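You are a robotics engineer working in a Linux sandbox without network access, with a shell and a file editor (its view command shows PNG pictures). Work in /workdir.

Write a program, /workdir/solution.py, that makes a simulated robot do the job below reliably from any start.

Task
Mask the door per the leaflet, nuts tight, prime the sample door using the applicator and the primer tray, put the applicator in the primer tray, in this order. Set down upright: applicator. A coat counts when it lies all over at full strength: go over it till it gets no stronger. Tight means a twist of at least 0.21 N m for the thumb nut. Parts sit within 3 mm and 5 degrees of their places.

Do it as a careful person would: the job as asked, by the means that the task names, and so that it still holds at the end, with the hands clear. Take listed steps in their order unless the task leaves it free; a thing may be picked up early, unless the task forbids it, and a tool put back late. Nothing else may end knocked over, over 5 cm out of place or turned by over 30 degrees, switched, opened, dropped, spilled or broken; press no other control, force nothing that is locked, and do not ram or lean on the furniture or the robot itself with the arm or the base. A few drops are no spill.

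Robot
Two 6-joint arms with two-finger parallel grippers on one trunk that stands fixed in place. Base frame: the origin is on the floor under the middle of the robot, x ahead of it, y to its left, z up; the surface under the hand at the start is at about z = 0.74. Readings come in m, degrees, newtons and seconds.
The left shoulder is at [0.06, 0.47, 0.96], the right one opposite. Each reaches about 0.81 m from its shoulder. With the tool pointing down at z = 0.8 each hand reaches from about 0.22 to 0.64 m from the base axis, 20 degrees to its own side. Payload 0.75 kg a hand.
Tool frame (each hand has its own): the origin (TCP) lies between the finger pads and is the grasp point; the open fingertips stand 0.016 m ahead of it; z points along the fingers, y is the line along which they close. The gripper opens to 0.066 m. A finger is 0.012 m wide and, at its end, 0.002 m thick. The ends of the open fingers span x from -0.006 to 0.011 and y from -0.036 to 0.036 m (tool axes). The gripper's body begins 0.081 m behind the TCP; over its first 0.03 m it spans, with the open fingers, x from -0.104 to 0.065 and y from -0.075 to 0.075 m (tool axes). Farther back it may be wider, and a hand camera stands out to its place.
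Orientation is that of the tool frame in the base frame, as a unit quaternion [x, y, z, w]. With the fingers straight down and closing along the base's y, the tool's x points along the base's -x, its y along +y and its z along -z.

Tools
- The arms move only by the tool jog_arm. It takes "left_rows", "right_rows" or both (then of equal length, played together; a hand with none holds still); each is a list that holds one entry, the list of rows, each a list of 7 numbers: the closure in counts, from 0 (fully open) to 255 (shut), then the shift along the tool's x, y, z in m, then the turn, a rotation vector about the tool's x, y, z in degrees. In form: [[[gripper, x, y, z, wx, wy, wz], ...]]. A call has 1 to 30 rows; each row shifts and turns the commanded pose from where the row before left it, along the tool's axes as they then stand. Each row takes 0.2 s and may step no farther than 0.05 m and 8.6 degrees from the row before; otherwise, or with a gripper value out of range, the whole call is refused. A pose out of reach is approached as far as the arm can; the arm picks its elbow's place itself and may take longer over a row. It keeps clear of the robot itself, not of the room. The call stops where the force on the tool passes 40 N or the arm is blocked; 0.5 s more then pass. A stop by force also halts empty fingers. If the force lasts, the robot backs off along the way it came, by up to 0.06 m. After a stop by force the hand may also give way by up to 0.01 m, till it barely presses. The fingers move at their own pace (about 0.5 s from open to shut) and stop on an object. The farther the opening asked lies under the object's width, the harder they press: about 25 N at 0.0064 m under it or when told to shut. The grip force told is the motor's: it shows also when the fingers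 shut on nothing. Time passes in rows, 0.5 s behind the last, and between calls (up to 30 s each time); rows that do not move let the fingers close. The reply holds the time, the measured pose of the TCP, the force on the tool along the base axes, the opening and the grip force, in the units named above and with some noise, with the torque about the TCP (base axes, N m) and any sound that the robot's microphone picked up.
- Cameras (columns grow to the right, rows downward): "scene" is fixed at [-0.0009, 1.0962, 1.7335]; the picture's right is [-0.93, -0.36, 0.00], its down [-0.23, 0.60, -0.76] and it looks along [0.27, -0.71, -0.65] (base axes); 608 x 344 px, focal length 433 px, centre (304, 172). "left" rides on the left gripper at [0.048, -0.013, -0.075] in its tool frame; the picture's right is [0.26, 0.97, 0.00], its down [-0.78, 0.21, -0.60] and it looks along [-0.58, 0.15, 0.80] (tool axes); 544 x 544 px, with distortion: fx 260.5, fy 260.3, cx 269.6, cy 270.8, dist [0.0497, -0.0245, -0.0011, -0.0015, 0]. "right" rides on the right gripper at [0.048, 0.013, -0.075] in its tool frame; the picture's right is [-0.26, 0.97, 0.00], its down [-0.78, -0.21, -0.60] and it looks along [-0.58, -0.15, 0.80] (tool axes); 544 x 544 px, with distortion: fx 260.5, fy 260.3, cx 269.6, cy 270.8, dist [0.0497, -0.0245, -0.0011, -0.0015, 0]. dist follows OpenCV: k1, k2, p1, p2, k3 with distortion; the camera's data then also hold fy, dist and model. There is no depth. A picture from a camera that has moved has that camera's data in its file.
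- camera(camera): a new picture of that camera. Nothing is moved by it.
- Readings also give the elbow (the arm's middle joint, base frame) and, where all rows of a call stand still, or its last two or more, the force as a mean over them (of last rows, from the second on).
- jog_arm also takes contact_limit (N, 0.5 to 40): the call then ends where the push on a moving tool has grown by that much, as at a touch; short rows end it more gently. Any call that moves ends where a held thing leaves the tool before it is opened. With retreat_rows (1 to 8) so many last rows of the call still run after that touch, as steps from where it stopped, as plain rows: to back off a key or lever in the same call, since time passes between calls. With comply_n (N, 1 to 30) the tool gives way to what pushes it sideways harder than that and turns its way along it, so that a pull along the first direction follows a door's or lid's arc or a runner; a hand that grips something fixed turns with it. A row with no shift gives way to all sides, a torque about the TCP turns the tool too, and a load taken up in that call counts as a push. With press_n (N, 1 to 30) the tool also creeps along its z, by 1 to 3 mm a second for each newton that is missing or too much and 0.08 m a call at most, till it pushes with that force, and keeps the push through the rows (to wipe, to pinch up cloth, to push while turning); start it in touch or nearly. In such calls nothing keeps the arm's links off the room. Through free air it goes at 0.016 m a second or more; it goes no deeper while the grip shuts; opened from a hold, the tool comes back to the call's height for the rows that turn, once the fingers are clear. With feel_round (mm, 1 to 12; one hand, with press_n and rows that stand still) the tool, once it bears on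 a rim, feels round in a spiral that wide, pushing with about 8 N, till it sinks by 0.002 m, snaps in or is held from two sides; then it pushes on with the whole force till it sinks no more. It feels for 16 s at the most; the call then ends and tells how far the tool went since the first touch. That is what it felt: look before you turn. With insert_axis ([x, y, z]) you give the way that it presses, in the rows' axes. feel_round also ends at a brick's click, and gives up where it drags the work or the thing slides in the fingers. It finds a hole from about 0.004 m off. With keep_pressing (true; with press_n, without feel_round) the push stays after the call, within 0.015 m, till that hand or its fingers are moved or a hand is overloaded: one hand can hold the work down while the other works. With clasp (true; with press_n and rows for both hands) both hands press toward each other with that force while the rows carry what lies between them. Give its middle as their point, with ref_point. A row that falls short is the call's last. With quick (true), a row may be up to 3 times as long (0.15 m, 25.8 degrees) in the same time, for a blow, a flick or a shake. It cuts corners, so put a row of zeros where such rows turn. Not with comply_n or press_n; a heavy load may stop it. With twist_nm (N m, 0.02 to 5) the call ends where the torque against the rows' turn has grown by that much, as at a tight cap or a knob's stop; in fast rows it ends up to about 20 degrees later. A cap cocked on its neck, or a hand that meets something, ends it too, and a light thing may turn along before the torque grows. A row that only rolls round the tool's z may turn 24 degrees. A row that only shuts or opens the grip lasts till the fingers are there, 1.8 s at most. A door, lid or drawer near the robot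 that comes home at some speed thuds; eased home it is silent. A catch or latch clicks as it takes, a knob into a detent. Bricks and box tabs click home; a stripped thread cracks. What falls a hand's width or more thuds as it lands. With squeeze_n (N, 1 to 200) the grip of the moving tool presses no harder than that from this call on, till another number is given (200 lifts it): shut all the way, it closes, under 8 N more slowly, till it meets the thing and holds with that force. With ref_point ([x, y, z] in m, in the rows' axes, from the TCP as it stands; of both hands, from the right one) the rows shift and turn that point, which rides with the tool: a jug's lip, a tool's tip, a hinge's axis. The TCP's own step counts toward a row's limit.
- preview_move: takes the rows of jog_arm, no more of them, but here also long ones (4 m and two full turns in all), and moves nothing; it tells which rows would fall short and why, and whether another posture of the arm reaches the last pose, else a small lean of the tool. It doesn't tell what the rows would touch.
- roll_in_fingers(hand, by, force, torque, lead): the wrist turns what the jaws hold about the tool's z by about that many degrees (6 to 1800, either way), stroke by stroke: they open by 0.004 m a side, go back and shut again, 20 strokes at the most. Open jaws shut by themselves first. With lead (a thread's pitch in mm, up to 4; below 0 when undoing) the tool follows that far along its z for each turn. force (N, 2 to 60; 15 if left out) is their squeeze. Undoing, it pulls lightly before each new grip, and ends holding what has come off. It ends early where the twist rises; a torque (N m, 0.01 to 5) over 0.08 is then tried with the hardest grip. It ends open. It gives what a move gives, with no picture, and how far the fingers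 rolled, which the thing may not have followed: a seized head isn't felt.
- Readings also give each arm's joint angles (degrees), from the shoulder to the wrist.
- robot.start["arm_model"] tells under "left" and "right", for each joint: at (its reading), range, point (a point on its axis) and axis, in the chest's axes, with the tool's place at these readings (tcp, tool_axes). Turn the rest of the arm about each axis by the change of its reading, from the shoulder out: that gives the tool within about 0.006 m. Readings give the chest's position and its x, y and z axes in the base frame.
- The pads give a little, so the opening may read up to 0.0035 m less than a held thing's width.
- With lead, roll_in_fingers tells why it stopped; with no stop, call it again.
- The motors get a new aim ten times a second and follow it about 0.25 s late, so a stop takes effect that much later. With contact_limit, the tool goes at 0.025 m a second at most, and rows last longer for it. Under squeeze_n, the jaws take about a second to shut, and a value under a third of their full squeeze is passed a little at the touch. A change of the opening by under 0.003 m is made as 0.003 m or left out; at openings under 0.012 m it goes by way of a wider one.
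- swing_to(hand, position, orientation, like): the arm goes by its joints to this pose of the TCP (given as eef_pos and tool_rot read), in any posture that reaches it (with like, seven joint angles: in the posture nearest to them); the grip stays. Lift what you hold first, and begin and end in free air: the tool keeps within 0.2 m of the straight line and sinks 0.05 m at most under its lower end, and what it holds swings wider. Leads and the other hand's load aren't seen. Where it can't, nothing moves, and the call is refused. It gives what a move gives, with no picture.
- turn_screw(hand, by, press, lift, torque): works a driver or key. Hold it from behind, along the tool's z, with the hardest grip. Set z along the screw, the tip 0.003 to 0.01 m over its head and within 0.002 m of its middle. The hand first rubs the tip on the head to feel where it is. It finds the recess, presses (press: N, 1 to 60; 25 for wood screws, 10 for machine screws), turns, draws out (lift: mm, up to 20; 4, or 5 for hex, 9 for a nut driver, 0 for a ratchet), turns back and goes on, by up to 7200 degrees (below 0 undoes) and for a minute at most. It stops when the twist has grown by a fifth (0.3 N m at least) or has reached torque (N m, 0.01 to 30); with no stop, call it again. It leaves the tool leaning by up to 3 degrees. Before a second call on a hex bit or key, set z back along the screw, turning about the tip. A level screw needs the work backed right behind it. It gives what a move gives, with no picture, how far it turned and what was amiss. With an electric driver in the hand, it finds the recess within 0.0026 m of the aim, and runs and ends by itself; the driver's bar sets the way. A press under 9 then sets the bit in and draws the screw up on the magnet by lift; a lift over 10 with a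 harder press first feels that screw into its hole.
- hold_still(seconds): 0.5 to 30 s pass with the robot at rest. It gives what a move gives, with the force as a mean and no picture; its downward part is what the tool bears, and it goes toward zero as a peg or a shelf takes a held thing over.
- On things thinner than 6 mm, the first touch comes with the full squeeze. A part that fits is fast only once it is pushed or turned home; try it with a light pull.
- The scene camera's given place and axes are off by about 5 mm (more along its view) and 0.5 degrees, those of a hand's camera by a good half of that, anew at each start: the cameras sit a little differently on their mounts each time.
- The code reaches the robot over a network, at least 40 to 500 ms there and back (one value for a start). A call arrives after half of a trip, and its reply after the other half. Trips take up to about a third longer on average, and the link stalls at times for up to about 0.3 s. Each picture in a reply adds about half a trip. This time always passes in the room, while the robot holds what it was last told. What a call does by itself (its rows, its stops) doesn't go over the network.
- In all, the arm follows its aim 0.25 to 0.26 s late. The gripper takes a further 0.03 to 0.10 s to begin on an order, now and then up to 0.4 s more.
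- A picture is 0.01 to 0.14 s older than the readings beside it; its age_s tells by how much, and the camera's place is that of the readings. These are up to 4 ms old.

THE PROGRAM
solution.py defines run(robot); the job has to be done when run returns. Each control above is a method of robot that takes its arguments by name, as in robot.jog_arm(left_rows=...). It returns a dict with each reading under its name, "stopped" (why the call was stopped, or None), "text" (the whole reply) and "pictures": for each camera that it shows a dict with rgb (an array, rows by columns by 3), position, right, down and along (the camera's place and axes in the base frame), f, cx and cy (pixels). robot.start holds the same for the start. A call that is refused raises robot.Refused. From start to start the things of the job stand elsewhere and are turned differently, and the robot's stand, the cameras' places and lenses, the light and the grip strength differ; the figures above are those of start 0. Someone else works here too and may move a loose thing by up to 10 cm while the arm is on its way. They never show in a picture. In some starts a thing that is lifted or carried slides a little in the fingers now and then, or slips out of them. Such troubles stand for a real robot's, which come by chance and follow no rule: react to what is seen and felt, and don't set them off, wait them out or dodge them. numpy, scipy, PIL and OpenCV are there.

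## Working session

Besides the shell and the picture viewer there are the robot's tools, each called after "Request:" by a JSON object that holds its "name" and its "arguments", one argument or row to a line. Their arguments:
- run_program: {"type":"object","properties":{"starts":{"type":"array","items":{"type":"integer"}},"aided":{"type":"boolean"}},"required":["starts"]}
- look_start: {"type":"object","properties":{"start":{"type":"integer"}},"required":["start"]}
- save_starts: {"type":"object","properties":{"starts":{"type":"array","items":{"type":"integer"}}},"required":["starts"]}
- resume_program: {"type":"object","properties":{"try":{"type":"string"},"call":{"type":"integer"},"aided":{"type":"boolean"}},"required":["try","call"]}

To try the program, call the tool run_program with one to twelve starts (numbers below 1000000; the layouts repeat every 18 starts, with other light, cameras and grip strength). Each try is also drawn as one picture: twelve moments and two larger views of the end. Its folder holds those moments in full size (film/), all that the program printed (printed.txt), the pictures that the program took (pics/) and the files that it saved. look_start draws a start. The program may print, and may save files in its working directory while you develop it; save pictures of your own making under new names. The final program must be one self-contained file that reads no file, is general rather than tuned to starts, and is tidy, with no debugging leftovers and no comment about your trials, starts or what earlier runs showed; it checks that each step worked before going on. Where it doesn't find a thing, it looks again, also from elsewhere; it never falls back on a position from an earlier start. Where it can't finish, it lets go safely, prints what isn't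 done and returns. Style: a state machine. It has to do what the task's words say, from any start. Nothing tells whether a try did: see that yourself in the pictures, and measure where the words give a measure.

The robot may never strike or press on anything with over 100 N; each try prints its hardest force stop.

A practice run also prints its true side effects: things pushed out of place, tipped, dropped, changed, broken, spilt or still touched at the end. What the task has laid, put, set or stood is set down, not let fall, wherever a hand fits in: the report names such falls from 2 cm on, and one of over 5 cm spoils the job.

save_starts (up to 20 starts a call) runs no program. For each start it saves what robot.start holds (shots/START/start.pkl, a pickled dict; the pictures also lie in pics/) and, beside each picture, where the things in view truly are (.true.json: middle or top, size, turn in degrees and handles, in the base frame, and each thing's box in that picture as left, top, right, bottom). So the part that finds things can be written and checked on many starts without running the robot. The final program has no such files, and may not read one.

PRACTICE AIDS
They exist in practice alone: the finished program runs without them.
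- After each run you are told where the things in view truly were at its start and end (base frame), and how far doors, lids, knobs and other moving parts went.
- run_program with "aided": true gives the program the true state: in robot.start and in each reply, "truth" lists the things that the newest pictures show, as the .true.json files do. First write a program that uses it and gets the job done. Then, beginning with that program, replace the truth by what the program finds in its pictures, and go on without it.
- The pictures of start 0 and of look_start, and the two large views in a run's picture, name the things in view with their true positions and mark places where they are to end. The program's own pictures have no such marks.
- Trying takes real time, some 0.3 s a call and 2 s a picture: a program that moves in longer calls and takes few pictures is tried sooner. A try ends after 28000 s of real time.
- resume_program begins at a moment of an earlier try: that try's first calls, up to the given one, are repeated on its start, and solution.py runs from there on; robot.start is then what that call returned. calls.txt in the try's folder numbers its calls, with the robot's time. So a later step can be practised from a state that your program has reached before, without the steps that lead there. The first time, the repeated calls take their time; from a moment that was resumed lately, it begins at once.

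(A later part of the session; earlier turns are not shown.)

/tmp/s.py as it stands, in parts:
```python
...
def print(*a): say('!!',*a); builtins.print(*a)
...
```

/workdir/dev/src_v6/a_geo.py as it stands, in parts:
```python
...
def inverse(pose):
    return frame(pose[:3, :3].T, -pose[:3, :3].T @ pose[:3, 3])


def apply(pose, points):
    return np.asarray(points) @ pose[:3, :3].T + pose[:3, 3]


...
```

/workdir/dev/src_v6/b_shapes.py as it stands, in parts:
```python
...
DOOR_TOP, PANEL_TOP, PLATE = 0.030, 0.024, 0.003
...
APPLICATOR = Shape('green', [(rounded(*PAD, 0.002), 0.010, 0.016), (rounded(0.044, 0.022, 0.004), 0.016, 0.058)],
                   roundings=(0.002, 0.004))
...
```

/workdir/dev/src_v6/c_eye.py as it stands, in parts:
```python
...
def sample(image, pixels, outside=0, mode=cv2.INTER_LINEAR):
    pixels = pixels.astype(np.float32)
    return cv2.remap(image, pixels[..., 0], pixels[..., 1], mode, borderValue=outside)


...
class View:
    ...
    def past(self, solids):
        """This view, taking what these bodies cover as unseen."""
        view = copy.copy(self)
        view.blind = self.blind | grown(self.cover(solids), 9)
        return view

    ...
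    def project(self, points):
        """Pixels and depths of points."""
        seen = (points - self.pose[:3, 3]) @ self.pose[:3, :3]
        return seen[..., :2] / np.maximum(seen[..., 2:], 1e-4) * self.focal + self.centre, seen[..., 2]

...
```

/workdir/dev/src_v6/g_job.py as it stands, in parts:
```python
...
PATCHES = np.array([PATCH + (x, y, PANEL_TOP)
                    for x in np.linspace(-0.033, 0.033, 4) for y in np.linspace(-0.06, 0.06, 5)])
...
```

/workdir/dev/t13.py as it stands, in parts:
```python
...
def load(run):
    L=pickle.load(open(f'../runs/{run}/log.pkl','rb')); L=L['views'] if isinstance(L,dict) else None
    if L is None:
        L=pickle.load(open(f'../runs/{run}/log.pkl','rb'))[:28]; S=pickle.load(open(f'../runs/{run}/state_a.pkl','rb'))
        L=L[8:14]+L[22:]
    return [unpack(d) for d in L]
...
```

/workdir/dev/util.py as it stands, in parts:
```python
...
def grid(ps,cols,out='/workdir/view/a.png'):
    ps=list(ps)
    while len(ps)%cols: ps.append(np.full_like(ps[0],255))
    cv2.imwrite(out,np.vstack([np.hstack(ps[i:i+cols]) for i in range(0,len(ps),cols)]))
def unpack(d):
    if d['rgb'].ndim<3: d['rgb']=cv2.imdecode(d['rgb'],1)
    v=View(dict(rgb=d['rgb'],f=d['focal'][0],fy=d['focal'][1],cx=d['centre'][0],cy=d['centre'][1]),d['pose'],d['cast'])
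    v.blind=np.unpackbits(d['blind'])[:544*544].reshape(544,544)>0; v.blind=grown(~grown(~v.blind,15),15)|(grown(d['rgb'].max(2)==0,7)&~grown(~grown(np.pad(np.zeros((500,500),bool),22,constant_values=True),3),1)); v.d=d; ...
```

Request:
{"name": "run_program", "arguments": {
  "starts": [90,91,92,93,94,95,96,97,98,99,100,101]
}}

```text
start 90: the program ran to its end; ended at 1484 s after 614 calls; force stops 1, the hardest at 40 N; side effects: none; picture: runs/032_start90/film.png
truly, at the start (base frame, m): end shield middle [0.543, 0.163, 0.75], turned -96.0 degrees; side shield middle [0.487, 0.269, 0.751], turned 2.0 degrees; end shield middle [0.571, -0.238, 0.75], turned 97.0 degrees; side shield middle [0.445, 0.459, 0.751], turned 103.0 degrees; thumb nut middle [0.608, -0.453, 0.754], turned -11.0 degrees; thumb nut middle [0.522, -0.396, 0.754], turned -41.0 degrees; applicator middle [0.334, -0.049, 0.769], turned 97.0 degrees; sample door middle [0.495, -0.02, 0.761], turned -90.0 degrees; primer tray middle [0.356, -0.283, 0.749], turned 86.0 degrees; mask tray top [0.356, -0.283, 0.744], turned 86.0 degrees
truly, at the end (base frame, m): end shield middle [0.495, 0.08, 0.781], turned -90.0 degrees; side shield middle [0.578, -0.019, 0.781], turned -90.0 degrees; end shield middle [0.495, -0.12, 0.781], turned 90.0 degrees; side shield middle [0.412, -0.02, 0.781], turned 90.0 degrees; thumb nut middle [0.387, -0.02, 0.79], turned -36.0 degrees; thumb nut middle [0.603, -0.02, 0.79], turned 15.0 degrees; applicator middle [0.358, -0.277, 0.779], turned -154.0 degrees; sample door middle [0.495, -0.02, 0.761], turned -90.0 degrees; primer tray middle [0.357, -0.283, 0.749], turned 86.0 degrees; mask tray top [0.357, -0.283, 0.744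], turned 86.0 degrees
mount: the left arm was stopped: stopped in row 6 (left hand): the held thing left the tool; the commanded pose is now the measured one
the far thumb nut is down and resists with 0.28 N m
the near thumb nut is down and resists with 0.36 N m

start 91: the program ran to its end; ended at 1530 s after 530 calls; force stops 2, the hardest at 40 N; side effects: none; picture: runs/032_start91/film.png
truly, at the start (base frame, m): end shield middle [0.547, 0.367, 0.75], turned -91.0 degrees; side shield middle [0.469, 0.464, 0.751], turned -4.0 degrees; end shield middle [0.375, -0.112, 0.75], turned -174.0 degrees; side shield middle [0.452, 0.617, 0.751], turned 155.0 degrees; thumb nut middle [0.29, -0.154, 0.754], turned -74.0 degrees; applicator middle [0.341, -0.295, 0.769], turned -69.0 degrees; sample door middle [0.445, 0.18, 0.761], turned -90.0 degrees; primer tray middle [0.515, -0.064, 0.749], turned 27.0 degrees; mask tray top [0.515, -0.064, 0.744], turned 27.0 degrees
truly, at the end (base frame, m): end shield middle [0.445, 0.28, 0.781], turned -90.0 degrees; side shield middle [0.362, 0.18, 0.781], turned 90.0 degrees; end shield middle [0.445, 0.08, 0.781], turned -90.0 degrees; side shield middle [0.529, 0.18, 0.781], turned -90.0 degrees; thumb nut middle [0.553, 0.18, 0.79], turned 15.0 degrees; applicator middle [0.518, -0.066, 0.779], turned -48.0 degrees; sample door middle [0.445, 0.18, 0.761], turned -90.0 degrees; primer tray middle [0.515, -0.064, 0.749], turned 27.0 degrees; mask tray top [0.515, -0.064, 0.744], turned 27.0 degrees
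mount: the left arm was stopped: stopped in row 7 (left hand): the held thing left the tool; the commanded pose is now the measured one
the far thumb nut is down and resists with 0.26 N m
the near thumb nut is down and resists with 0.26 N m

start 92: the program ran to its end; ended at 1351 s after 506 calls; force stops 0; side effects: none; picture: runs/032_start92/film.png
truly, at the start (base frame, m): end shield middle [0.425, 0.319, 0.75], turned -92.0 degrees; side shield middle [0.383, 0.418, 0.751], turned -1.0 degrees; end shield middle [0.348, -0.057, 0.75], turned -80.0 degrees; side shield middle [0.382, 0.623, 0.751], turned 29.0 degrees; thumb nut middle [0.386, -0.304, 0.754], turned -116.0 degrees; thumb nut middle [0.668, -0.171, 0.754], turned -67.0 degrees; applicator middle [0.28, -0.173, 0.769], turned 23.0 degrees; sample door middle [0.395, 0.13, 0.761], turned -90.0 degrees; primer tray middle [0.485, -0.185, 0.749], turned -90.0 degrees; mask tray top [0.485, -0.185, 0.744], turned -90.0 degrees; leaflet middle [0.689, 0.131, 0.873], turned -95.0 degrees
truly, at the end (base frame, m): end shield middle [0.394, 0.23, 0.781], turned -90.0 degrees; side shield middle [0.312, 0.129, 0.781], turned 90.0 degrees; end shield middle [0.395, 0.03, 0.781], turned -90.0 degrees; side shield middle [0.479, 0.13, 0.781], turned -90.0 degrees; thumb nut middle [0.503, 0.13, 0.79], turned -149.0 degrees; thumb nut middle [0.287, 0.13, 0.79], turned -17.0 degrees; applicator middle [0.49, -0.184, 0.779], turned 150.0 degrees; sample door middle [0.395, 0.13, 0.761], turned -90.0 degrees; primer tray middle [0.485, -0.185, 0.749], turned -90.0 degrees
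mount: the end shield is not where it was
the far thumb nut is down and resists with 0.23 N m
the near thumb nut is down and resists with 0.25 N m

start 93: the program ran to its end; ended at 1660 s after 590 calls; force stops 1, the hardest at 40 N; side effects: none; picture: runs/032_start93/film.png
truly, at the start (base frame, m): end shield middle [0.561, 0.268, 0.75], turned 95.0 degrees; side shield middle [0.525, 0.371, 0.751], turned 0.0 degrees; end shield middle [0.495, -0.115, 0.75], turned -90.0 degrees; side shield middle [0.465, 0.571, 0.751], turned 27.0 degrees; thumb nut middle [0.433, -0.403, 0.754], turned 98.0 degrees; thumb nut middle [0.469, -0.203, 0.754], turned -98.0 degrees; applicator middle [0.51, -0.443, 0.769], turned -83.0 degrees; sample door middle [0.495, 0.08, 0.761], turned -90.0 degrees; primer tray middle [0.712, -0.198, 0.749], turned 101.0 degrees; mask tray top [0.712, -0.198, 0.744], turned 101.0 degrees
truly, at the end (base frame, m): end shield middle [0.495, 0.18, 0.781], turned 90.0 degrees; side shield middle [0.412, 0.08, 0.781], turned 90.0 degrees; end shield middle [0.494, -0.02, 0.781], turned -90.0 degrees; side shield middle [0.578, 0.079, 0.781], turned -90.0 degrees; thumb nut middle [0.387, 0.08, 0.79], turned 154.0 degrees; thumb nut middle [0.603, 0.08, 0.79], turned 73.0 degrees; applicator middle [0.713, -0.197, 0.779], turned 41.0 degrees; sample door middle [0.495, 0.08, 0.761], turned -90.0 degrees; primer tray middle [0.712, -0.198, 0.749], turned 101.0 degrees; mask tray top [0.712, -0.198, 0.744], turned 101.0 degrees
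mount: the left arm was stopped: stopped in row 6 (left hand): the held thing left the tool; the commanded pose is now the measured one
the far thumb nut is down and resists with 0.27 N m
the near thumb nut is down and resists with 0.23 N m

start 94: the program ran to its end; ended at 1375 s after 472 calls; force stops 0; side effects: none; picture: runs/032_start94/film.png
truly, at the start (base frame, m): end shield middle [0.412, 0.353, 0.75], turned -88.0 degrees; side shield middle [0.575, 0.448, 0.751], turned -3.0 degrees; end shield middle [0.434, -0.033, 0.75], turned -91.0 degrees; side shield middle [0.436, 0.632, 0.751], turned -39.0 degrees; thumb nut middle [0.419, -0.12, 0.754], turned -175.0 degrees; thumb nut middle [0.284, 0.093, 0.754], turned -22.0 degrees; applicator middle [0.448, -0.364, 0.769], turned 130.0 degrees; sample door middle [0.445, 0.13, 0.761], turned -90.0 degrees; primer tray middle [0.458, -0.229, 0.749], turned 174.0 degrees; mask tray top [0.458, -0.229, 0.744], turned 174.0 degrees
truly, at the end (base frame, m): end shield middle [0.444, 0.231, 0.781], turned -90.0 degrees; side shield middle [0.528, 0.13, 0.781], turned -90.0 degrees; end shield middle [0.444, 0.03, 0.781], turned -90.0 degrees; side shield middle [0.362, 0.13, 0.781], turned 90.0 degrees; thumb nut middle [0.337, 0.13, 0.79], turned -118.0 degrees; thumb nut middle [0.553, 0.13, 0.79], turned 62.0 degrees; applicator middle [0.458, -0.229, 0.779], turned -81.0 degrees; sample door middle [0.445, 0.13, 0.761], turned -90.0 degrees; primer tray middle [0.459, -0.229, 0.749], turned 174.0 degrees; mask tray top [0.459, -0.229, 0.744], turned 174.0 degrees
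the far thumb nut is down and resists with 0.22 N m
the near thumb nut is down and resists with 0.22 N m

start 95: the program ran to its end; ended at 1457 s after 508 calls; force stops 0; side effects: none; picture: runs/032_start95/film.png
truly, at the start (base frame, m): end shield middle [0.453, 0.376, 0.75], turned -91.0 degrees; side shield middle [0.464, 0.466, 0.751], turned -3.0 degrees; end shield middle [0.461, -0.054, 0.75], turned -68.0 degrees; side shield middle [0.543, 0.618, 0.751], turned 11.0 degrees; thumb nut middle [0.303, -0.249, 0.754], turned -176.0 degrees; thumb nut middle [0.456, -0.168, 0.754], turned -111.0 degrees; applicator middle [0.29, 0.005, 0.769], turned -81.0 degrees; sample door middle [0.445, 0.18, 0.761], turned -90.0 degrees; primer tray middle [0.421, -0.289, 0.749], turned -142.0 degrees; mask tray top [0.421, -0.289, 0.744], turned -142.0 degrees
truly, at the end (base frame, m): end shield middle [0.444, 0.279, 0.781], turned -90.0 degrees; side shield middle [0.529, 0.179, 0.781], turned -90.0 degrees; end shield middle [0.444, 0.079, 0.781], turned 90.0 degrees; side shield middle [0.362, 0.18, 0.781], turned 90.0 degrees; thumb nut middle [0.337, 0.18, 0.79], turned 58.0 degrees; thumb nut middle [0.553, 0.18, 0.79], turned -56.0 degrees; applicator middle [0.423, -0.287, 0.779], turned -82.0 degrees; sample door middle [0.445, 0.18, 0.761], turned -90.0 degrees; primer tray middle [0.421, -0.289, 0.749], turned -142.0 degrees; mask tray top [0.421, -0.289, 0.744], turned -142.0 degrees
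the far thumb nut is down and resists with 0.33 N m
the near thumb nut is down and resists with 0.35 N m

start 96: the program ran to its end; ended at 1305 s after 501 calls; force stops 1, the hardest at 40 N; side effects: none; picture: runs/032_start96/film.png
truly, at the start (base frame, m): end shield middle [0.433, 0.186, 0.75], turned -90.0 degrees; side shield middle [0.416, 0.311, 0.751], turned -164.0 degrees; end shield middle [0.489, -0.215, 0.75], turned -92.0 degrees; side shield middle [0.457, 0.487, 0.751], turned -23.0 degrees; thumb nut middle [0.275, -0.035, 0.754], turned -79.0 degrees; thumb nut middle [0.319, -0.178, 0.754], turned 54.0 degrees; applicator middle [0.372, -0.415, 0.769], turned 8.0 degrees; sample door middle [0.445, -0.02, 0.761], turned -90.0 degrees; primer tray middle [0.742, -0.313, 0.749], turned -95.0 degrees; mask tray top [0.742, -0.313, 0.744], turned -95.0 degrees
truly, at the end (base frame, m): end shield middle [0.444, 0.08, 0.781], turned -90.0 degrees; side shield middle [0.529, -0.021, 0.781], turned -90.0 degrees; end shield middle [0.444, -0.119, 0.781], turned -90.0 degrees; side shield middle [0.361, -0.02, 0.781], turned 90.0 degrees; thumb nut middle [0.337, -0.02, 0.79], turned 121.0 degrees; thumb nut middle [0.553, -0.02, 0.79], turned -47.0 degrees; applicator middle [0.743, -0.312, 0.779], turned -65.0 degrees; sample door middle [0.445, -0.02, 0.761], turned -90.0 degrees; primer tray middle [0.742, -0.313, 0.749], turned -95.0 degrees; mask tray top [0.742, -0.313, 0.744], turned -95.0 degrees
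mount: the side shield is not where it was
the far thumb nut is down and resists with 0.28 N m
the near thumb nut is down and resists with 0.29 N m

start 97: the program ran to its end; ended at 1341 s after 499 calls; force stops 0; side effects: none; picture: runs/032_start97/film.png
truly, at the start (base frame, m): end shield middle [0.483, 0.262, 0.75], turned -91.0 degrees; side shield middle [0.49, 0.371, 0.751], turned -5.0 degrees; end shield middle [0.44, -0.104, 0.75], turned -90.0 degrees; side shield middle [0.498, 0.532, 0.751], turned -8.0 degrees; thumb nut middle [0.372, -0.303, 0.754], turned -108.0 degrees; thumb nut middle [0.312, -0.275, 0.754], turned 54.0 degrees; applicator middle [0.452, -0.185, 0.769], turned -6.0 degrees; sample door middle [0.445, 0.08, 0.761], turned -90.0 degrees; primer tray middle [0.551, -0.314, 0.749], turned -115.0 degrees; mask tray top [0.551, -0.314, 0.744], turned -115.0 degrees
truly, at the end (base frame, m): end shield middle [0.444, 0.18, 0.781], turned -90.0 degrees; side shield middle [0.529, 0.079, 0.781], turned -90.0 degrees; end shield middle [0.445, -0.02, 0.781], turned -90.0 degrees; side shield middle [0.362, 0.079, 0.781], turned 90.0 degrees; thumb nut middle [0.553, 0.08, 0.79], turned -8.0 degrees; thumb nut middle [0.337, 0.08, 0.79], turned -67.0 degrees; applicator middle [0.553, -0.314, 0.779], turned 80.0 degrees; sample door middle [0.445, 0.08, 0.761], turned -90.0 degrees; primer tray middle [0.551, -0.314, 0.749], turned -115.0 degrees; mask tray top [0.551, -0.314, 0.744], turned -115.0 degrees
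the far thumb nut is down and resists with 0.31 N m
the near thumb nut is down and resists with 0.23 N m

start 98: the program ran to its end; ended at 1471 s after 601 calls; force stops 2, the hardest at 40 N; side effects: none; picture: runs/032_start98/film.png
truly, at the start (base frame, m): end shield middle [0.58, 0.229, 0.75], turned -92.0 degrees; side shield middle [0.443, 0.337, 0.751], turned 8.0 degrees; end shield middle [0.478, -0.176, 0.75], turned -82.0 degrees; side shield middle [0.514, 0.522, 0.751], turned -176.0 degrees; thumb nut middle [0.404, -0.412, 0.754], turned -160.0 degrees; thumb nut middle [0.462, -0.271, 0.754], turned -46.0 degrees; applicator middle [0.497, -0.4, 0.769], turned -87.0 degrees; sample door middle [0.495, 0.03, 0.761], turned -90.0 degrees; primer tray middle [0.655, -0.4, 0.749], turned 41.0 degrees; mask tray top [0.655, -0.4, 0.744], turned 41.0 degrees
truly, at the end (base frame, m): end shield middle [0.496, 0.129, 0.781], turned -90.0 degrees; side shield middle [0.579, 0.029, 0.781], turned -90.0 degrees; end shield middle [0.495, -0.07, 0.781], turned -90.0 degrees; side shield middle [0.412, 0.029, 0.781], turned 90.0 degrees; thumb nut middle [0.387, 0.03, 0.79], turned -43.0 degrees; thumb nut middle [0.603, 0.03, 0.79], turned -12.0 degrees; applicator middle [0.658, -0.399, 0.779], turned 147.0 degrees; sample door middle [0.495, 0.03, 0.761], turned -90.0 degrees; primer tray middle [0.655, -0.4, 0.749], turned 41.0 degrees; mask tray top [0.655, -0.4, 0.744], turned 41.0 degrees
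the far thumb nut is down and resists with 0.38 N m
the near thumb nut is down and resists with 0.31 N m

start 99: the program ran to its end; ended at 1259 s after 499 calls; force stops 1, the hardest at 40 N; side effects: none; picture: runs/032_start99/film.png
truly, at the start (base frame, m): end shield middle [0.472, 0.288, 0.75], turned -107.0 degrees; side shield middle [0.558, 0.403, 0.751], turned 0.0 degrees; end shield middle [0.294, -0.251, 0.75], turned -179.0 degrees; side shield middle [0.456, 0.522, 0.751], turned 1.0 degrees; thumb nut middle [0.373, -0.22, 0.754], turned 160.0 degrees; thumb nut middle [0.429, -0.242, 0.754], turned -79.0 degrees; applicator middle [0.394, -0.119, 0.769], turned 72.0 degrees; sample door middle [0.445, 0.08, 0.761], turned -90.0 degrees; primer tray middle [0.536, -0.306, 0.749], turned 73.0 degrees; mask tray top [0.536, -0.306, 0.744], turned 73.0 degrees
truly, at the end (base frame, m): end shield middle [0.446, 0.179, 0.781], turned -90.0 degrees; side shield middle [0.528, 0.08, 0.781], turned -90.0 degrees; end shield middle [0.446, -0.02, 0.781], turned -90.0 degrees; side shield middle [0.362, 0.079, 0.781], turned 90.0 degrees; thumb nut middle [0.337, 0.08, 0.79], turned 51.0 degrees; thumb nut middle [0.553, 0.08, 0.79], turned -164.0 degrees; applicator middle [0.539, -0.304, 0.779], turned 88.0 degrees; sample door middle [0.445, 0.08, 0.761], turned -90.0 degrees; primer tray middle [0.536, -0.306, 0.749], turned 73.0 degrees; mask tray top [0.536, -0.306, 0.744], turned 73.0 degrees
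the far thumb nut is down and resists with 0.32 N m
the near thumb nut is down and resists with 0.23 N m

start 100: the program ran to its end; ended at 1305 s after 484 calls; force stops 0; side effects: none; picture: runs/032_start100/film.png
truly, at the start (base frame, m): end shield middle [0.384, 0.291, 0.75], turned -90.0 degrees; side shield middle [0.465, 0.384, 0.751], turned -1.0 degrees; end shield middle [0.422, -0.128, 0.75], turned -89.0 degrees; side shield middle [0.457, 0.526, 0.751], turned -22.0 degrees; thumb nut middle [0.31, -0.056, 0.754], turned 17.0 degrees; thumb nut middle [0.6, -0.228, 0.754], turned -94.0 degrees; applicator middle [0.318, -0.241, 0.769], turned 140.0 degrees; sample door middle [0.445, 0.08, 0.761], turned -90.0 degrees; primer tray middle [0.508, -0.232, 0.749], turned 93.0 degrees; mask tray top [0.508, -0.232, 0.744], turned 93.0 degrees
truly, at the end (base frame, m): end shield middle [0.445, 0.18, 0.781], turned -90.0 degrees; side shield middle [0.362, 0.079, 0.781], turned 90.0 degrees; end shield middle [0.444, -0.02, 0.781], turned -90.0 degrees; side shield middle [0.529, 0.079, 0.781], turned -90.0 degrees; thumb nut middle [0.553, 0.08, 0.79], turned 43.0 degrees; thumb nut middle [0.337, 0.08, 0.79], turned -101.0 degrees; applicator middle [0.512, -0.233, 0.779], turned 92.0 degrees; sample door middle [0.445, 0.08, 0.761], turned -90.0 degrees; primer tray middle [0.508, -0.232, 0.749], turned 93.0 degrees; mask tray top [0.508, -0.232, 0.744], turned 93.0 degrees
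mount: the side shield is not where it was
the far thumb nut is down and resists with 0.28 N m
the near thumb nut is down and resists with 0.23 N m

start 101: the program ran to its end; ended at 1511 s after 606 calls; force stops 2, the hardest at 40 N; side effects: none; picture: runs/032_start101/film.png
truly, at the start (base frame, m): end shield middle [0.5, 0.224, 0.75], turned -97.0 degrees; side shield middle [0.552, 0.328, 0.751], turned 2.0 degrees; end shield middle [0.461, -0.17, 0.75], turned -101.0 degrees; side shield middle [0.584, 0.53, 0.751], turned -2.0 degrees; thumb nut middle [0.603, -0.262, 0.754], turned 112.0 degrees; thumb nut middle [0.607, -0.382, 0.754], turned 3.0 degrees; applicator middle [0.362, -0.284, 0.769], turned -123.0 degrees; sample door middle [0.495, 0.03, 0.761], turned -90.0 degrees; primer tray middle [0.489, -0.316, 0.749], turned 88.0 degrees; mask tray top [0.489, -0.316, 0.744], turned 88.0 degrees
truly, at the end (base frame, m): end shield middle [0.494, 0.13, 0.781], turned -90.0 degrees; side shield middle [0.579, 0.029, 0.781], turned -90.0 degrees; end shield middle [0.494, -0.071, 0.781], turned -90.0 degrees; side shield middle [0.412, 0.029, 0.781], turned 90.0 degrees; thumb nut middle [0.387, 0.03, 0.79], turned 131.0 degrees; thumb nut middle [0.603, 0.03, 0.79], turned -63.0 degrees; applicator middle [0.493, -0.313, 0.779], turned 105.0 degrees; sample door middle [0.495, 0.03, 0.761], turned -90.0 degrees; primer tray middle [0.489, -0.316, 0.749], turned 88.0 degrees; mask tray top [0.489, -0.316, 0.744], turned 88.0 degrees
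mount: the left arm was stopped: stopped in row 6 (left hand): the held thing left the tool; the commanded pose is now the measured one
the far thumb nut is down and resists with 0.33 N m
the near thumb nut is down and resists with 0.22 N m
```

```bash
cd /workdir && for s in 90 91 93 101; do echo "=== $s"; grep -B9 -A16 "STOP.*left the tool" runs/032_start$s/out.txt | cut -c1-220; done
```

```text
=== 90
 112   unsettled [-0.63 -0.64 -0.03  0.4   0.14 -0.01]
 114   hold [ 0.57  0.05 -0.11  0.01  0.06  0.01] True 57 0.97 -1.00 w 0.013 at [   0.81 -100.17   39.24]
 116   hold [-0.01  0.03  0.06  0.    0.71  0.06] True 59 0.86 -1.00 w 0.013 at [   0.9  -100.1    30.14]
 116   release at [   0.9  -100.1    30.14]
 120   sits True [ 0.19 -0.44  1.07  0.19  0.17  0.23] 137 0.91 -1.00
 120 == MOUNT real 312 cpu 35 sim 274
 120 take side shield left lean 42 head 0 at [ -7.21 289.98  -0.99] 2
 124   check side shield [ 0.07 -0.28  1.19 -0.12  0.34  0.07] 148 0.88 0.88
 126   check side shield [-0.04  0.03  0.01 -0.04 -0.   -0.  ] 98 0.85 0.85
 130 STOP stopped in row 6 (left hand): the held thing left the tool; the commanded pose is now the measured one [[2.3, -2.4, 0.1]]
 130 !! mount: the left arm was stopped: stopped in row 6 (left hand): the held thing left the tool; the commanded pose is now the measured one
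 130 == RECOVER real 334 cpu 36 sim 301
 132 == SURVEY real 338 cpu 36 sim 306
 157   locate side shield  12 cpu 2 -8 290 -1 t0 n680 q0.88 | -49 480 0 t0 n339 q0.86
 157   locate primer tray  11 cpu 1 -136 -261 -5 t0 n336 q0.70 | -146 -265 1 t1 n175 q0.31
 157   locate applicator  4 cpu 0 -161 -28 3 t0 n181 q0.83
 157   locate thumb nut  18 cpu 1 27 -376 0 t0 n228 q0.94 | 113 -434 0 t0 n188 q0.92
 157 stock complete True side  -8 290 -1 2 tilt 0 | side  -49 480 0 102 tilt 0 | prime -136 -261 -5 86 tilt 0 | appli -161 -28 3 97 tilt 0 | thumb 27 -376 0 0 tilt 0 | thumb 113 -434 0 0 tilt 0
 157 == MOUNT real 384 cpu 46 sim 341
 157 take side shield left lean 42 head 0 at [ -8.12 290.92  -1.29] 2
 161   check side shield [-0.17 -0.04  1.45 -0.21  0.25 -0.03] 149 0.88 0.88
 163   check side shield [ 0.22  0.01  0.14 -0.11 -0.01  0.02] 85 0.81 0.81
 167   hold [-0.68  0.62 -0.03  0.04  0.   -0.18] True 44 0.70 -1.00 w 0.013 at [-10.61 293.6   26.34]
 167   miss [-0.42 -0.57  0.87  0.39 -0.05 -0.15] grip 33.2
 170   hold [ 0.52 -0.01 -0.32 -0.1  -0.04  0.09] True 47 0.52 -1.00 w 0.013 at [-4.41 -0.07 73.41]
 172   hold [-2.04 -0.03  2.37 -0.55  0.03  0.46] True 51 0.58 -1.00 w 0.013 at [-1.32 -3.99 62.57]
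=== 91
 111   hold [-0.15  0.02 -0.09  0.1   0.05  0.05] True 88 1.00 -1.00 w 0.013 at [  0.04 -98.47  49.27]
 114   hold [-0.61  0.04 -0.25  0.04  0.24 -0.07] True 78 0.89 -1.00 w 0.013 at [ -1.13 -99.89  37.75]
 116   hold [ 0.6  -0.1   0.22 -0.09 -0.87  0.01] True 80 0.91 -1.00 w 0.013 at [   0.53 -100.04   30.71]
 116   release at [   0.53 -100.04   30.71]
 120   sits True [ 0.43 -0.81  0.55  0.44 -0.25  0.99] 179 0.90 -1.00
 120 == MOUNT real 358 cpu 39 sim 305
 120 take side shield left lean -7 head 180 at [  8.86 438.51  -0.73] 155
 123   check side shield [-0.6  -0.42  1.62 -0.38  0.41  0.06] 147 1.00 1.00
 125   check side shield [-0.37  0.09 -0.29 -0.19  0.11 -0.01] 95 0.95 0.95
 127 STOP stopped in row 7 (left hand): the held thing left the tool; the commanded pose is now the measured one [[4.8, 1.6, 0.9]]
 127 !! mount: the left arm was stopped: stopped in row 7 (left hand): the held thing left the tool; the commanded pose is now the measured one
 127 == RECOVER real 376 cpu 39 sim 326
 129 == SURVEY real 380 cpu 39 sim 332
 154   locate side shield  12 cpu 3 25 284 0 t0 n671 q0.87 | 7 439 -1 t1 n816 q0.85
 154   locate primer tray  11 cpu 1 71 -243 -1 t0 n680 q0.69 | 63 -239 3 t3 n575 q0.58
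 154   locate applicator  2 cpu 0 -102 -475 1 t0 n78 q0.99
 154   locate thumb nut  18 cpu 1 46 -488 1 t0 n44 q0.96 | -154 -333 0 t0 n64 q0.91
 154 stock complete True side  25 284 0 -3 tilt 0 | side  7 439 -1 155 tilt 1 | prime 71 -243 -1 26 tilt 0 | appli -102 -475 1 111 tilt 0 | thumb 46 -488 1 0 tilt 0 | thumb -154 -333 0 0 tilt 0
 154 == MOUNT real 437 cpu 50 sim 375
 154 take side shield left lean -7 head 180 at [  7.65 439.34  -1.03] 155
 157   check side shield [-0.69 -0.34  1.89 -0.51  0.37 -0.02] 142 1.01 1.01
 159   check side shield [-0.28 -0.21  0.04 -0.4   0.2   0.02] 92 0.96 0.96
 164   hold [ 0.19 -1.16 -0.09  0.29  0.07  0.02] True 78 0.94 -1.00 w 0.013 at [  3.86 437.63  26.67]
 164   miss [ 0.66 -0.55  1.13 -1.07  0.58 -0.23] grip 32.2
 167   hold [-0.04  0.13  0.14  0.43 -0.04 -0.01] True 72 0.84 -1.00 w 0.013 at [82.    0.92 67.61]
 169   hold [-0.03 -0.03 -0.07 -0.36 -0.04 -0.05] True 79 0.95 -1.00 w 0.013 at [81.56 -1.7  51.33]
=== 93
 104   hold [ 0.09 -0.04 -0.03 -0.27 -0.04 -0.14] True 81 0.99 -1.00 w 0.013 at [ -1.18 -98.26  50.64]
 108   hold [-0.25 -0.08 -0.12 -0.06  0.11  0.19] True 71 0.88 -1.00 w 0.013 at [   0.23 -100.14   38.23]
 110   hold [-0.13 -0.03 -0.02  0.08 -0.43  0.27] True 68 0.85 -1.00 w 0.013 at [  0.39 -99.98  31.  ]
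 110   release at [  0.39 -99.98  31.  ]
 114   sits True [-0.28 -0.35  0.5  -0.28  0.12  0.9 ] 165 0.94 -1.00
 114 == MOUNT real 325 cpu 37 sim 280
 114 take side shield left lean -42 head 180 at [-30.48 493.06  -1.15] 27
 118   check side shield [-0.61 -0.87  2.51 -0.32 -0.3  -0.15] 178 0.97 0.96
 120   check side shield [ 0.03  0.32 -0.32 -0.   -0.    0.  ] 96 1.00 1.00
 123 STOP stopped in row 6 (left hand): the held thing left the tool; the commanded pose is now the measured one [[1.3, 1.1, 2.9]]
 123 !! mount: the left arm was stopped: stopped in row 6 (left hand): the held thing left the tool; the commanded pose is now the measured one
 123 == RECOVER real 348 cpu 38 sim 309
 125 == SURVEY real 352 cpu 38 sim 315
 150   locate side shield  12 cpu 2 30 292 -1 t0 n583 q0.80 | -33 493 -1 t0 n438 q0.78
 150   locate primer tray  11 cpu 1 218 -278 -1 t0 n443 q0.88
 150   locate applicator  3 cpu 0 15 -524 1 t0 n71 q0.92
 150   locate thumb nut  18 cpu 1 -61 -483 0 t0 n80 q0.98 | -25 -282 0 t0 n185 q0.94
 150 stock complete True side  30 292 -1 0 tilt 0 | side  -33 493 -1 27 tilt 0 | prime 218 -278 -1 101 tilt 0 | appli 15 -524 1 97 tilt 0 | thumb -61 -483 0 0 tilt 0 | thumb -25 -282 0 0 tilt 0
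 150 == MOUNT real 403 cpu 47 sim 356
 150 take side shield left lean -42 head 180 at [-33.96 493.53  -1.39] 28
 154   check side shield [ 0.04 -0.41  2.75 -0.09  0.04 -0.01] 169 0.96 0.96
 156   check side shield [ 0.11 -0.15 -0.04  0.   -0.01 -0.02] 94 0.97 0.97
 159   hold [-0.64 -0.13 -0.24  0.24  0.11  0.18] True 77 0.99 -1.00 w 0.013 at [-35.83 492.96  28.36]
 159   miss [ 0.9  -0.16  3.32 -0.75  0.04  0.43] grip 33.1
 163   hold [ 0.01  0.27  4.11  0.05  2.02 -0.31] True 78 0.95 -1.00 w 0.013 at [79.85 -3.31 65.66]
 165   hold [ 0.06  0.   -0.08 -0.04  0.07 -0.04] True 75 0.91 -1.00 w 0.013 at [81.9  -0.76 54.11]
=== 101
 110   hold [-0.12 -0.02  0.02 -0.07 -0.03  0.11] True 57 0.83 -1.00 w 0.013 at [   1.44 -100.48   30.73]
 110   release at [   1.44 -100.48   30.73]
 114   sits True [ 0.28 -0.4   1.19  0.28 -0.38  0.55] 141 0.93 -1.00
 114 == MOUNT real 313 cpu 37 sim 256
 114 take side shield left lean -42 head 180 at [ 57.87 299.07  -0.69] 2
 118   check side shield [-0.6   0.37  0.76 -0.34  0.15  0.06] 184 0.99 0.99
 120   check side shield [ 0.08  0.26  0.14  0.   -0.01 -0.01] 102 0.97 0.97
 124   hold [0.24 0.99 0.03 0.25 0.37 0.41] True 86 0.96 -1.00 w 0.013 at [ 55.24 299.8   25.34]
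 124   miss [ 0.84 -0.14  1.53 -0.42  0.31 -0.31] grip 20.3
 125 STOP stopped in row 6 (left hand): the held thing left the tool; the commanded pose is now the measured one [[0.8, 0.0, -0.3]]
 125 !! mount: the left arm was stopped: stopped in row 6 (left hand): the held thing left the tool; the commanded pose is now the measured one
 125 == RECOVER real 341 cpu 39 sim 286
 127 == SURVEY real 345 cpu 39 sim 292
 152   locate side shield  12 cpu 2 89 501 -1 t1 n644 q0.87 | 59 285 -1 t0 n779 q0.86
 152   locate primer tray  11 cpu 1 -4 -345 -2 t2 n507 q0.56
 152   locate applicator  3 cpu 0 -132 -314 1 t0 n127 q0.86
 152   locate thumb nut  18 cpu 1 108 -292 1 t0 n135 q0.88 | 112 -411 0 t0 n201 q0.86
 152 stock complete True side  89 501 -1 -1 tilt 1 | side  59 285 -1 3 tilt 0 | prime -4 -345 -2 87 tilt 2 | appli -132 -314 1 57 tilt 0 | thumb 108 -292 1 0 tilt 0 | thumb 112 -411 0 0 tilt 0
 152 == MOUNT real 396 cpu 49 sim 328
 152 take side shield left lean -42 head 180 at [ 59.63 285.46  -1.13] 3
 156   check side shield [-0.93  0.5   1.32 -0.31  0.15 -0.04] 181 0.99 0.99
 158   check side shield [ 0.24 -0.04 -0.12 -0.   -0.01 -0.02] 97 0.97 0.97
 163   hold [-0.38 -0.13 -0.25  0.54  0.05  0.47] True 85 0.97 -1.00 w 0.013 at [ 57.51 286.61  26.19]
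 163   miss [-0.29  0.04  0.81 -1.26  0.79 -0.61] grip 20.1
 167   hold [-2.38  0.24  4.07 -0.69  0.21  0.03] True 73 0.78 -1.00 w 0.013 at [82.33 -0.83 63.95]
 169   hold [ 0.11 -0.12 -0.02 -0.5  -0.31 -0.37] True 91 0.97 -1.00 w 0.013 at [82.69  0.14 46.83]
```

```bash
cd /workdir && grep -l "left the tool" runs/*/out.txt runs/*/printed.txt 2>/dev/null; for s in 90 91 92 93 94 95 96 97 98 99 100 101; do echo "=== $s"; grep -A4 "coat" runs/032_start$s/out.txt | tail -4 | tr '\n' ' ' | cut -c1-200; echo; grep "STOP\|SOUND" runs/032_start$s/out.txt | cut -c1-200; done
```

```text
runs/025_start14/out.txt
runs/030_start86/out.txt
runs/031_start81/out.txt
runs/032_start101/out.txt
runs/032_start90/out.txt
runs/032_start91/out.txt
runs/032_start93/out.txt
runs/025_start14/printed.txt
runs/029_start81/printed.txt
runs/030_start86/printed.txt
runs/031_start81/printed.txt
runs/032_start101/printed.txt
runs/032_start90/printed.txt
runs/032_start91/printed.txt
runs/032_start93/printed.txt
=== 90
 [[0.08 0.09 0.08 0.08 0.09]  [0.02 0.   0.   0.   0.07]  [0.06 0.02 0.04 0.03 0.08]  [0.08 0.09 0.08 0.08 0.09]] 

 130 STOP stopped in row 6 (left hand): the held thing left the tool; the commanded pose is now the measured one [[2.3, -2.4, 0.1]]
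 190 STOP stopped in row 25 (right hand): the force on the tool passed its limit at 40 N (the readings are from after the stop); the command [[-4.1, -0.1, -0.6]]
=== 91
 [[0.09 0.07 0.07 0.08 0.07]  [0.02 0.   0.   0.01 0.06]  [0.04 0.   0.   0.01 0.06]  [0.08 0.05 0.06 0.07 0.08]] 

 127 STOP stopped in row 7 (left hand): the held thing left the tool; the commanded pose is now the measured one [[4.8, 1.6, 0.9]]
 285 STOP stopped in row 17 (left hand): the force on the tool passed its limit at 40 N (the readings are from after the stop); the commande [[-3.9, 2.8, 0.3]]
 318 STOP stopped in row 7 (left hand): the force on the tool passed its limit at 40 N (the readings are from after the stop); the commanded [[-27.8, 15.2, 1.4]]
=== 92
 [[0.   0.   0.   0.01 0.07]  [0.   0.   0.   0.   0.  ]  [0.   0.   0.   0.   0.  ]  [0.   0.   0.   0.01 0.05]] 

=== 93
 [[0.05 0.   0.   0.06 0.08]  [0.   0.   0.   0.   0.06]  [0.01 0.   0.   0.   0.06]  [0.08 0.07 0.07 0.08 0.1 ]] 

 123 STOP stopped in row 6 (left hand): the held thing left the tool; the commanded pose is now the measured one [[1.3, 1.1, 2.9]]
 188 STOP stopped in row 24 (left hand): the force on the tool passed its limit at 40 N (the readings are from after the stop); the commande [[-4.0, 0.4, -1.1]]
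=== 94
 [[ 0.   -0.    0.    0.04  0.08]  [-0.01 -0.    0.   -0.    0.03]  [-0.01 -0.01  0.   -0.01  0.04]  [ 0.05  0.03  0.04  0.06  0.08]] 

=== 95
 [[0.03 0.01 0.04 0.05 0.07]  [0.   0.   0.   0.   0.05]  [0.   0.   0.   0.01 0.05]  [0.05 0.04 0.05 0.07 0.08]] 

=== 96
 [[0.1  0.1  0.09 0.09 0.1 ]  [0.08 0.06 0.04 0.05 0.08]  [0.08 0.08 0.06 0.07 0.09]  [0.1  0.1  0.09 0.09 0.1 ]] 

 422 STOP stopped in row 6 (left hand): the force on the tool passed its limit at 40 N (the readings are from after the stop); the commanded [[10.3, -15.7, 3.1]]
=== 97
 [[0.08 0.07 0.07 0.08 0.08]  [0.06 0.   0.   0.01 0.05]  [0.06 0.   0.   0.   0.05]  [0.08 0.06 0.05 0.06 0.08]] 

=== 98
 [[0.09 0.08 0.08 0.09  nan]  [0.07 0.01 0.   0.02 0.06]  [0.08 0.03 0.02 0.03 0.06]  [0.09 0.07 0.06 0.07 0.08]] 

 137 STOP stopped in row 15 (left hand): the force on the tool passed its limit at 40 N (the readings are from after the stop); the commande [[-17.6, 10.1, -0.2]]
 186 STOP stopped in row 24 (right hand): the force on the tool passed its limit at 40 N (the readings are from after the stop); the command [[2.6, 2.7, 0.0]]
=== 99
 [[0.05 0.   0.   0.   0.08]  [0.   0.   0.   0.   0.  ]  [0.   0.   0.   0.   0.  ]  [0.   0.   0.   0.   0.02]] 

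 181 STOP stopped in row 9 (right hand): the force on the tool passed its limit at 40 N (the readings are from after the stop); the commande [[-3.2, -4.5, 0.4]]
=== 100
 [[0.08 0.07 0.08 0.07 0.08]  [0.06 0.05 0.04 0.04 0.05]  [0.07 0.05 0.04 0.04 0.05]  [0.08 0.06 0.06 0.05 0.07]] 

=== 101
 [[0.09 0.03 0.03 0.04 0.09]  [0.   0.   0.   0.   0.  ]  [0.   0.   0.   0.   0.  ]  [0.05 0.   0.   0.   0.03]] 

 125 STOP stopped in row 6 (left hand): the held thing left the tool; the commanded pose is now the measured one [[0.8, 0.0, -0.3]]
 170 STOP stopped in row 3 (left hand): the force on the tool passed its limit at 40 N (the readings are from after the stop); the commanded [[-20.6, 11.9, -0.5]]
 218 STOP stopped in row 25 (right hand): the force on the tool passed its limit at 40 N (the readings are from after the stop); the command [[-15.9, -15.6, 1.3]]
```

```bash
cd /workdir/dev && cat > t41.py <<'EOF'
from util import *
from g_job import *
import re
ims=[]
for s in range(90,102):
    L=pickle.load(open(f'../runs/032_start{s}/log.pkl','rb')); txt=open(f'../runs/032_start{s}/out.txt').read()
    n=[int(m) for m in re.findall(r'(\d+)\s+coat',txt)][-1]
    c=[d for d in L if n-14<=d['n']<=n+8]
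    best=None
    for d in c:
        v=unpack(d); b=v.past([apply(d['tool']@inverse(d['hold']),s_) for s_ in APPLICATOR.solids]) if d['load'] else v
        px,dep=b.project(PATCHES); vis=((sample(b.blind.astype(np.float32),px,1)<0.01)&(dep>0.03)).mean()
        if best is None or vis>best[0]: best=(vis,v)
    v=best[1]
    g=np.stack(np.meshgrid(np.linspace(0.06,-0.06,260),np.linspace(0.09,-0.09,390),[PANEL_TOP],indexing='ij'),-1)[:,:,0]
    im=sample(v.rgb,v.project(g)[0],0,cv2.INTER_CUBIC)[:,:,::-1].copy(); cv2.putText(im,str(s),(3,14),0,.5,(0,0,255)); ims.append(im)
grid(ims,3)
EOF
python t41.py
```

```text
(no output)
```

View /workdir/view/a.png

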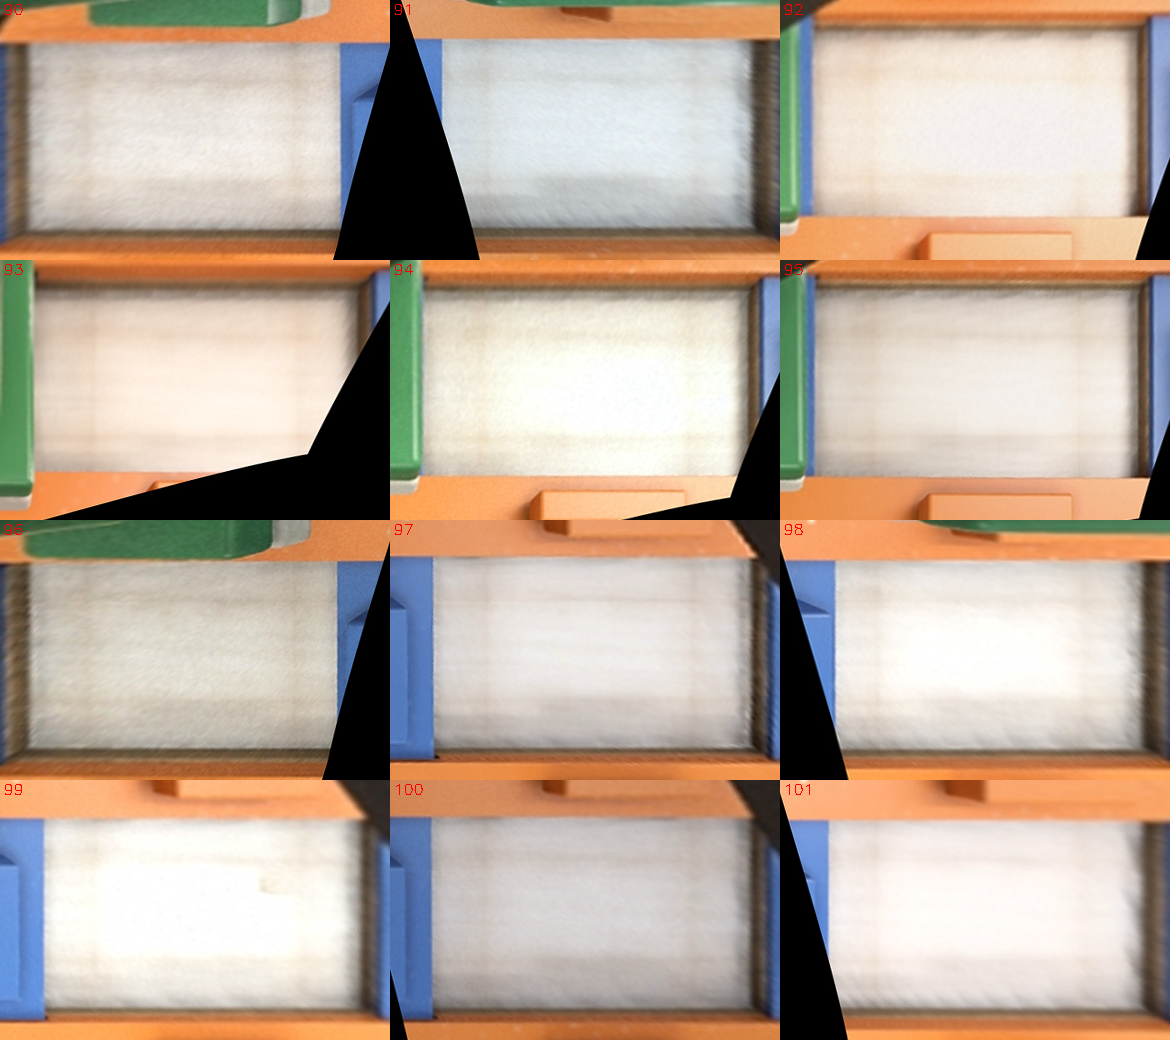

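```bash
cd /workdir/dev && cat > t42.py <<'EOF'
from util import *
from g_job import *
import re
ims=[]
s=sys.argv[1]
L=pickle.load(open(f'../runs/{s}/log.pkl','rb')); txt=open(f'../runs/{s}/out.txt').read()
ns=[int(m) for m in re.findall(r'(\d+)\s+coat',txt)]
print(ns)
for d in L:
    if ns[0]-10<=d['n']:
        v=unpack(d); b=v.past([apply(d['tool']@inverse(d['hold']),s_) for s_ in APPLICATOR.solids]) if d['load'] else v
        px,dep=b.project(PATCHES); vis=((sample(b.blind.astype(np.float32),px,1)<0.01)&(dep>0.03)).mean()
        if vis<0.3: continue
        g=np.stack(np.meshgrid(np.linspace(0.06,-0.06,260),np.linspace(0.09,-0.09,390),[PANEL_TOP],indexing='ij'),-1)[:,:,0]
        im=sample(v.rgb,v.project(g)[0],0,cv2.INTER_CUBIC)[:,:,::-1].astype(float)
        im=np.clip((im-150)*255/105,0,255).astype(np.uint8); cv2.putText(im,str(d['n']),(3,14),0,.5,(0,0,255)); ims.append(im)
grid(ims[:12],3)
EOF
python t42.py 032_start99; grep -n -A60 "== DIP" ../runs/032_start99/out.txt | cut -c1-150 | head -90
```

```text
[441, 455, 469]
140: 389 == DIP real 1073 cpu 64 sim 985
141- 389 take applicator right lean 28 head 90 at [ -50.88 -198.72    0.73] -108
142- 393   check applicator [-0.76 -0.4  -0.21 -0.04  0.36 -0.  ] 82 1.00 0.97
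143- 395   check applicator [-0.44 -0.06 -0.08 -0.29  0.21 -0.2 ] 65 0.76 0.73
144- 399   hold [-0.38 -0.37 -0.6  -0.62  0.31 -0.08] True 51 0.85 -1.00 w 0.043 at [ -52.34 -200.64   30.39]
145- 399   miss [-0.29  0.25 -0.64  0.49  0.18  0.46] grip 33.0
146- 402   hold [0.38 0.21 0.05 0.23 0.85 0.04] True 53 0.95 -1.00 w 0.043 at [  90.94 -389.49   52.97]
147- 404   hold [ 0.09 -0.   -0.23 -0.69  0.15 -0.1 ] True 44 0.98 -1.00 w 0.043 at [  92.25 -385.97   37.37]
148- 405   hold [-0.01 -0.03 -0.   -0.07 -0.04 -0.04] True 42 0.95 -1.00 w 0.043 at [  92.28 -385.96   37.38]
149- 405   check primer tray [-0.7   0.02  0.16  0.22 -0.05  0.31] 50 0.58 0.58
150- 407   hold [-1.04  0.31  0.42 -0.62 -2.76 -0.05] True 49 1.00 -1.00 w 0.043 at [  91.07 -384.75   23.48]
151- 407   check primer tray [-0.13 -0.26 -0.01  0.17 -0.03  0.02] 57 0.53 0.53
152- 411   hold [ 0.34  0.23 -0.44 -0.08  1.02  0.23] True 49 0.96 -1.00 w 0.043 at [  92.61 -386.53   43.42]
153- 411 == WIPE real 1129 cpu 68 sim 1033
154- 413   hold [ 0.33 -0.07  0.15  0.34  0.79  0.1 ] True 54 0.90 -1.00 w 0.043 at [ -4.49 -36.96  51.16]
155- 415   hold [-0.71 -0.08  0.07  0.06 -2.06 -0.02] True 48 0.91 -1.00 w 0.043 at [ -5.71 -34.73  35.52]
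156- 415 set_down [ -2.02 -35.68  24.  ] -30
157- 416   release at [ -0.26 -32.81  25.14]
158- 419   check applicator [ 0.25  0.15  0.54  0.09  0.33 -0.17] 59 0.89 0.87
159- 419 take applicator left lean 21 head 0 at [ -0.01 -32.66  24.54] -30
160- 422   check applicator [ 0.26 -0.66  0.06 -0.39  0.06 -0.05] 59 0.87 0.84
161- 424   check applicator [ 0.12  0.02 -0.18 -0.45 -0.07 -0.49] 46 0.96 0.94
162- 427   hold [-0.05  0.78 -0.24  0.33  0.11 -0.01] True 48 0.89 -1.00 w 0.023 at [ -0.3  -32.6   53.94]
163- 427   miss [ 0.69 -0.54  1.1   0.86  0.19  0.7 ] grip 33.3
164- 429   hold [ 0.12  0.26 -0.25 -0.33  0.   -0.02] True 38 0.72 -1.00 w 0.023 at [-2.91  2.84 56.45]
165- 431   hold [ 0.03  0.04 -0.04 -0.2   0.08 -0.1 ] True 37 0.71 -1.00 w 0.023 at [-0.86  0.6  43.59]
166- 438   hold [ 0.19 -0.16 -0.19  0.05  0.05 -0.14] True 38 0.73 -1.00 w 0.023 at [-0.08  0.83 57.18]
167- 441   hold [ 0.09  0.11  2.52 -0.14 -1.5  -0.01] True 43 0.80 -1.00 w 0.023 at [100.11 100.81 140.85]
168- 441   coat
169- [[0.09 0.06 0.05 0.07 0.1 ]
170- [0.   0.   0.   0.   0.  ]
171- [0.   0.   0.   0.   0.  ]
172- [0.07 0.01 0.   0.   0.04]]
173- 441 == WIPE real 1225 cpu 73 sim 1115
174- 443   hold [-0.11  0.19  0.23 -0.43 -0.16 -0.06] True 38 0.69 -1.00 w 0.023 at [-1.06  0.7  56.03]
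175- 445   hold [ 0.01 -0.04 -0.03  0.07  0.02  0.07] True 38 0.70 -1.00 w 0.023 at [-0.97 -1.06 45.47]
176- 452   hold [-0.39  0.02  0.14 -0.17 -0.98  0.05] True 39 0.72 -1.00 w 0.023 at [-2.45 -0.58 57.18]
177- 455   hold [ 0.32 -0.21 -0.16  0.58  0.81 -0.02] True 46 0.85 -1.00 w 0.023 at [ 97.16 100.67 142.63]
178- 455   coat
179- [[0.05 0.   0.   0.   0.09]
180- [0.   0.   0.   0.   0.  ]
181- [0.   0.   0.   0.   0.  ]
182- [0.   0.   0.   0.   0.  ]]
183- 455 == WIPE real 1277 cpu 74 sim 1154
184- 457   hold [-0.2   0.18  7.04 -0.31 -3.56 -0.07] True 36 0.65 -1.00 w 0.023 at [-1.51 -3.02 50.25]
185- 459   hold [-0.06  0.09 -0.07 -0.52 -0.17  0.15] True 40 0.70 -1.00 w 0.023 at [ 0.37  2.22 42.19]
186- 466   hold [-0.16 -0.17  0.22  0.5  -0.27 -0.06] True 37 0.70 -1.00 w 0.023 at [-3.75  3.11 57.26]
187- 469   hold [-0.08  0.01 -0.12  0.06 -0.23 -0.15] True 47 0.82 -1.00 w 0.023 at [98.19 52.19 99.24]
188- 469   coat
189- [[0.05 0.   0.   0.   0.08]
190- [0.   0.   0.   0.   0.  ]
191- [0.   0.   0.   0.   0.  ]
192- [0.   0.   0.   0.   0.02]]
193- 469 == STOW real 1331 cpu 76 sim 1194
194- 471   hold [ 0.07  0.01  0.06 -0.14  0.33  0.18] True 40 0.73 -1.00 w 0.023 at [-19.16 -37.41  54.1 ]
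195- 473   hold [ 0.33 -0.03  0.07  0.24  0.6  -0.24] True 38 0.69 -1.00 w 0.023 at [-18.26 -38.5   39.8 ]
196- 473 set_down [-18. -38.  24.] -90
197- 474   release at [-17.17 -39.55  24.37]
198- 477   check applicator [ 0.15  0.04  0.93 -0.12  0.35  0.38] 53 0.91 0.84
199- 477 take applicator right lean 28 head 0 at [-17.02 -39.51  24.93] 90
200- 480   check applicator [-0.32  2.02 -1.31  0.1   0.25 -0.12] 77 0.89 0.87
```

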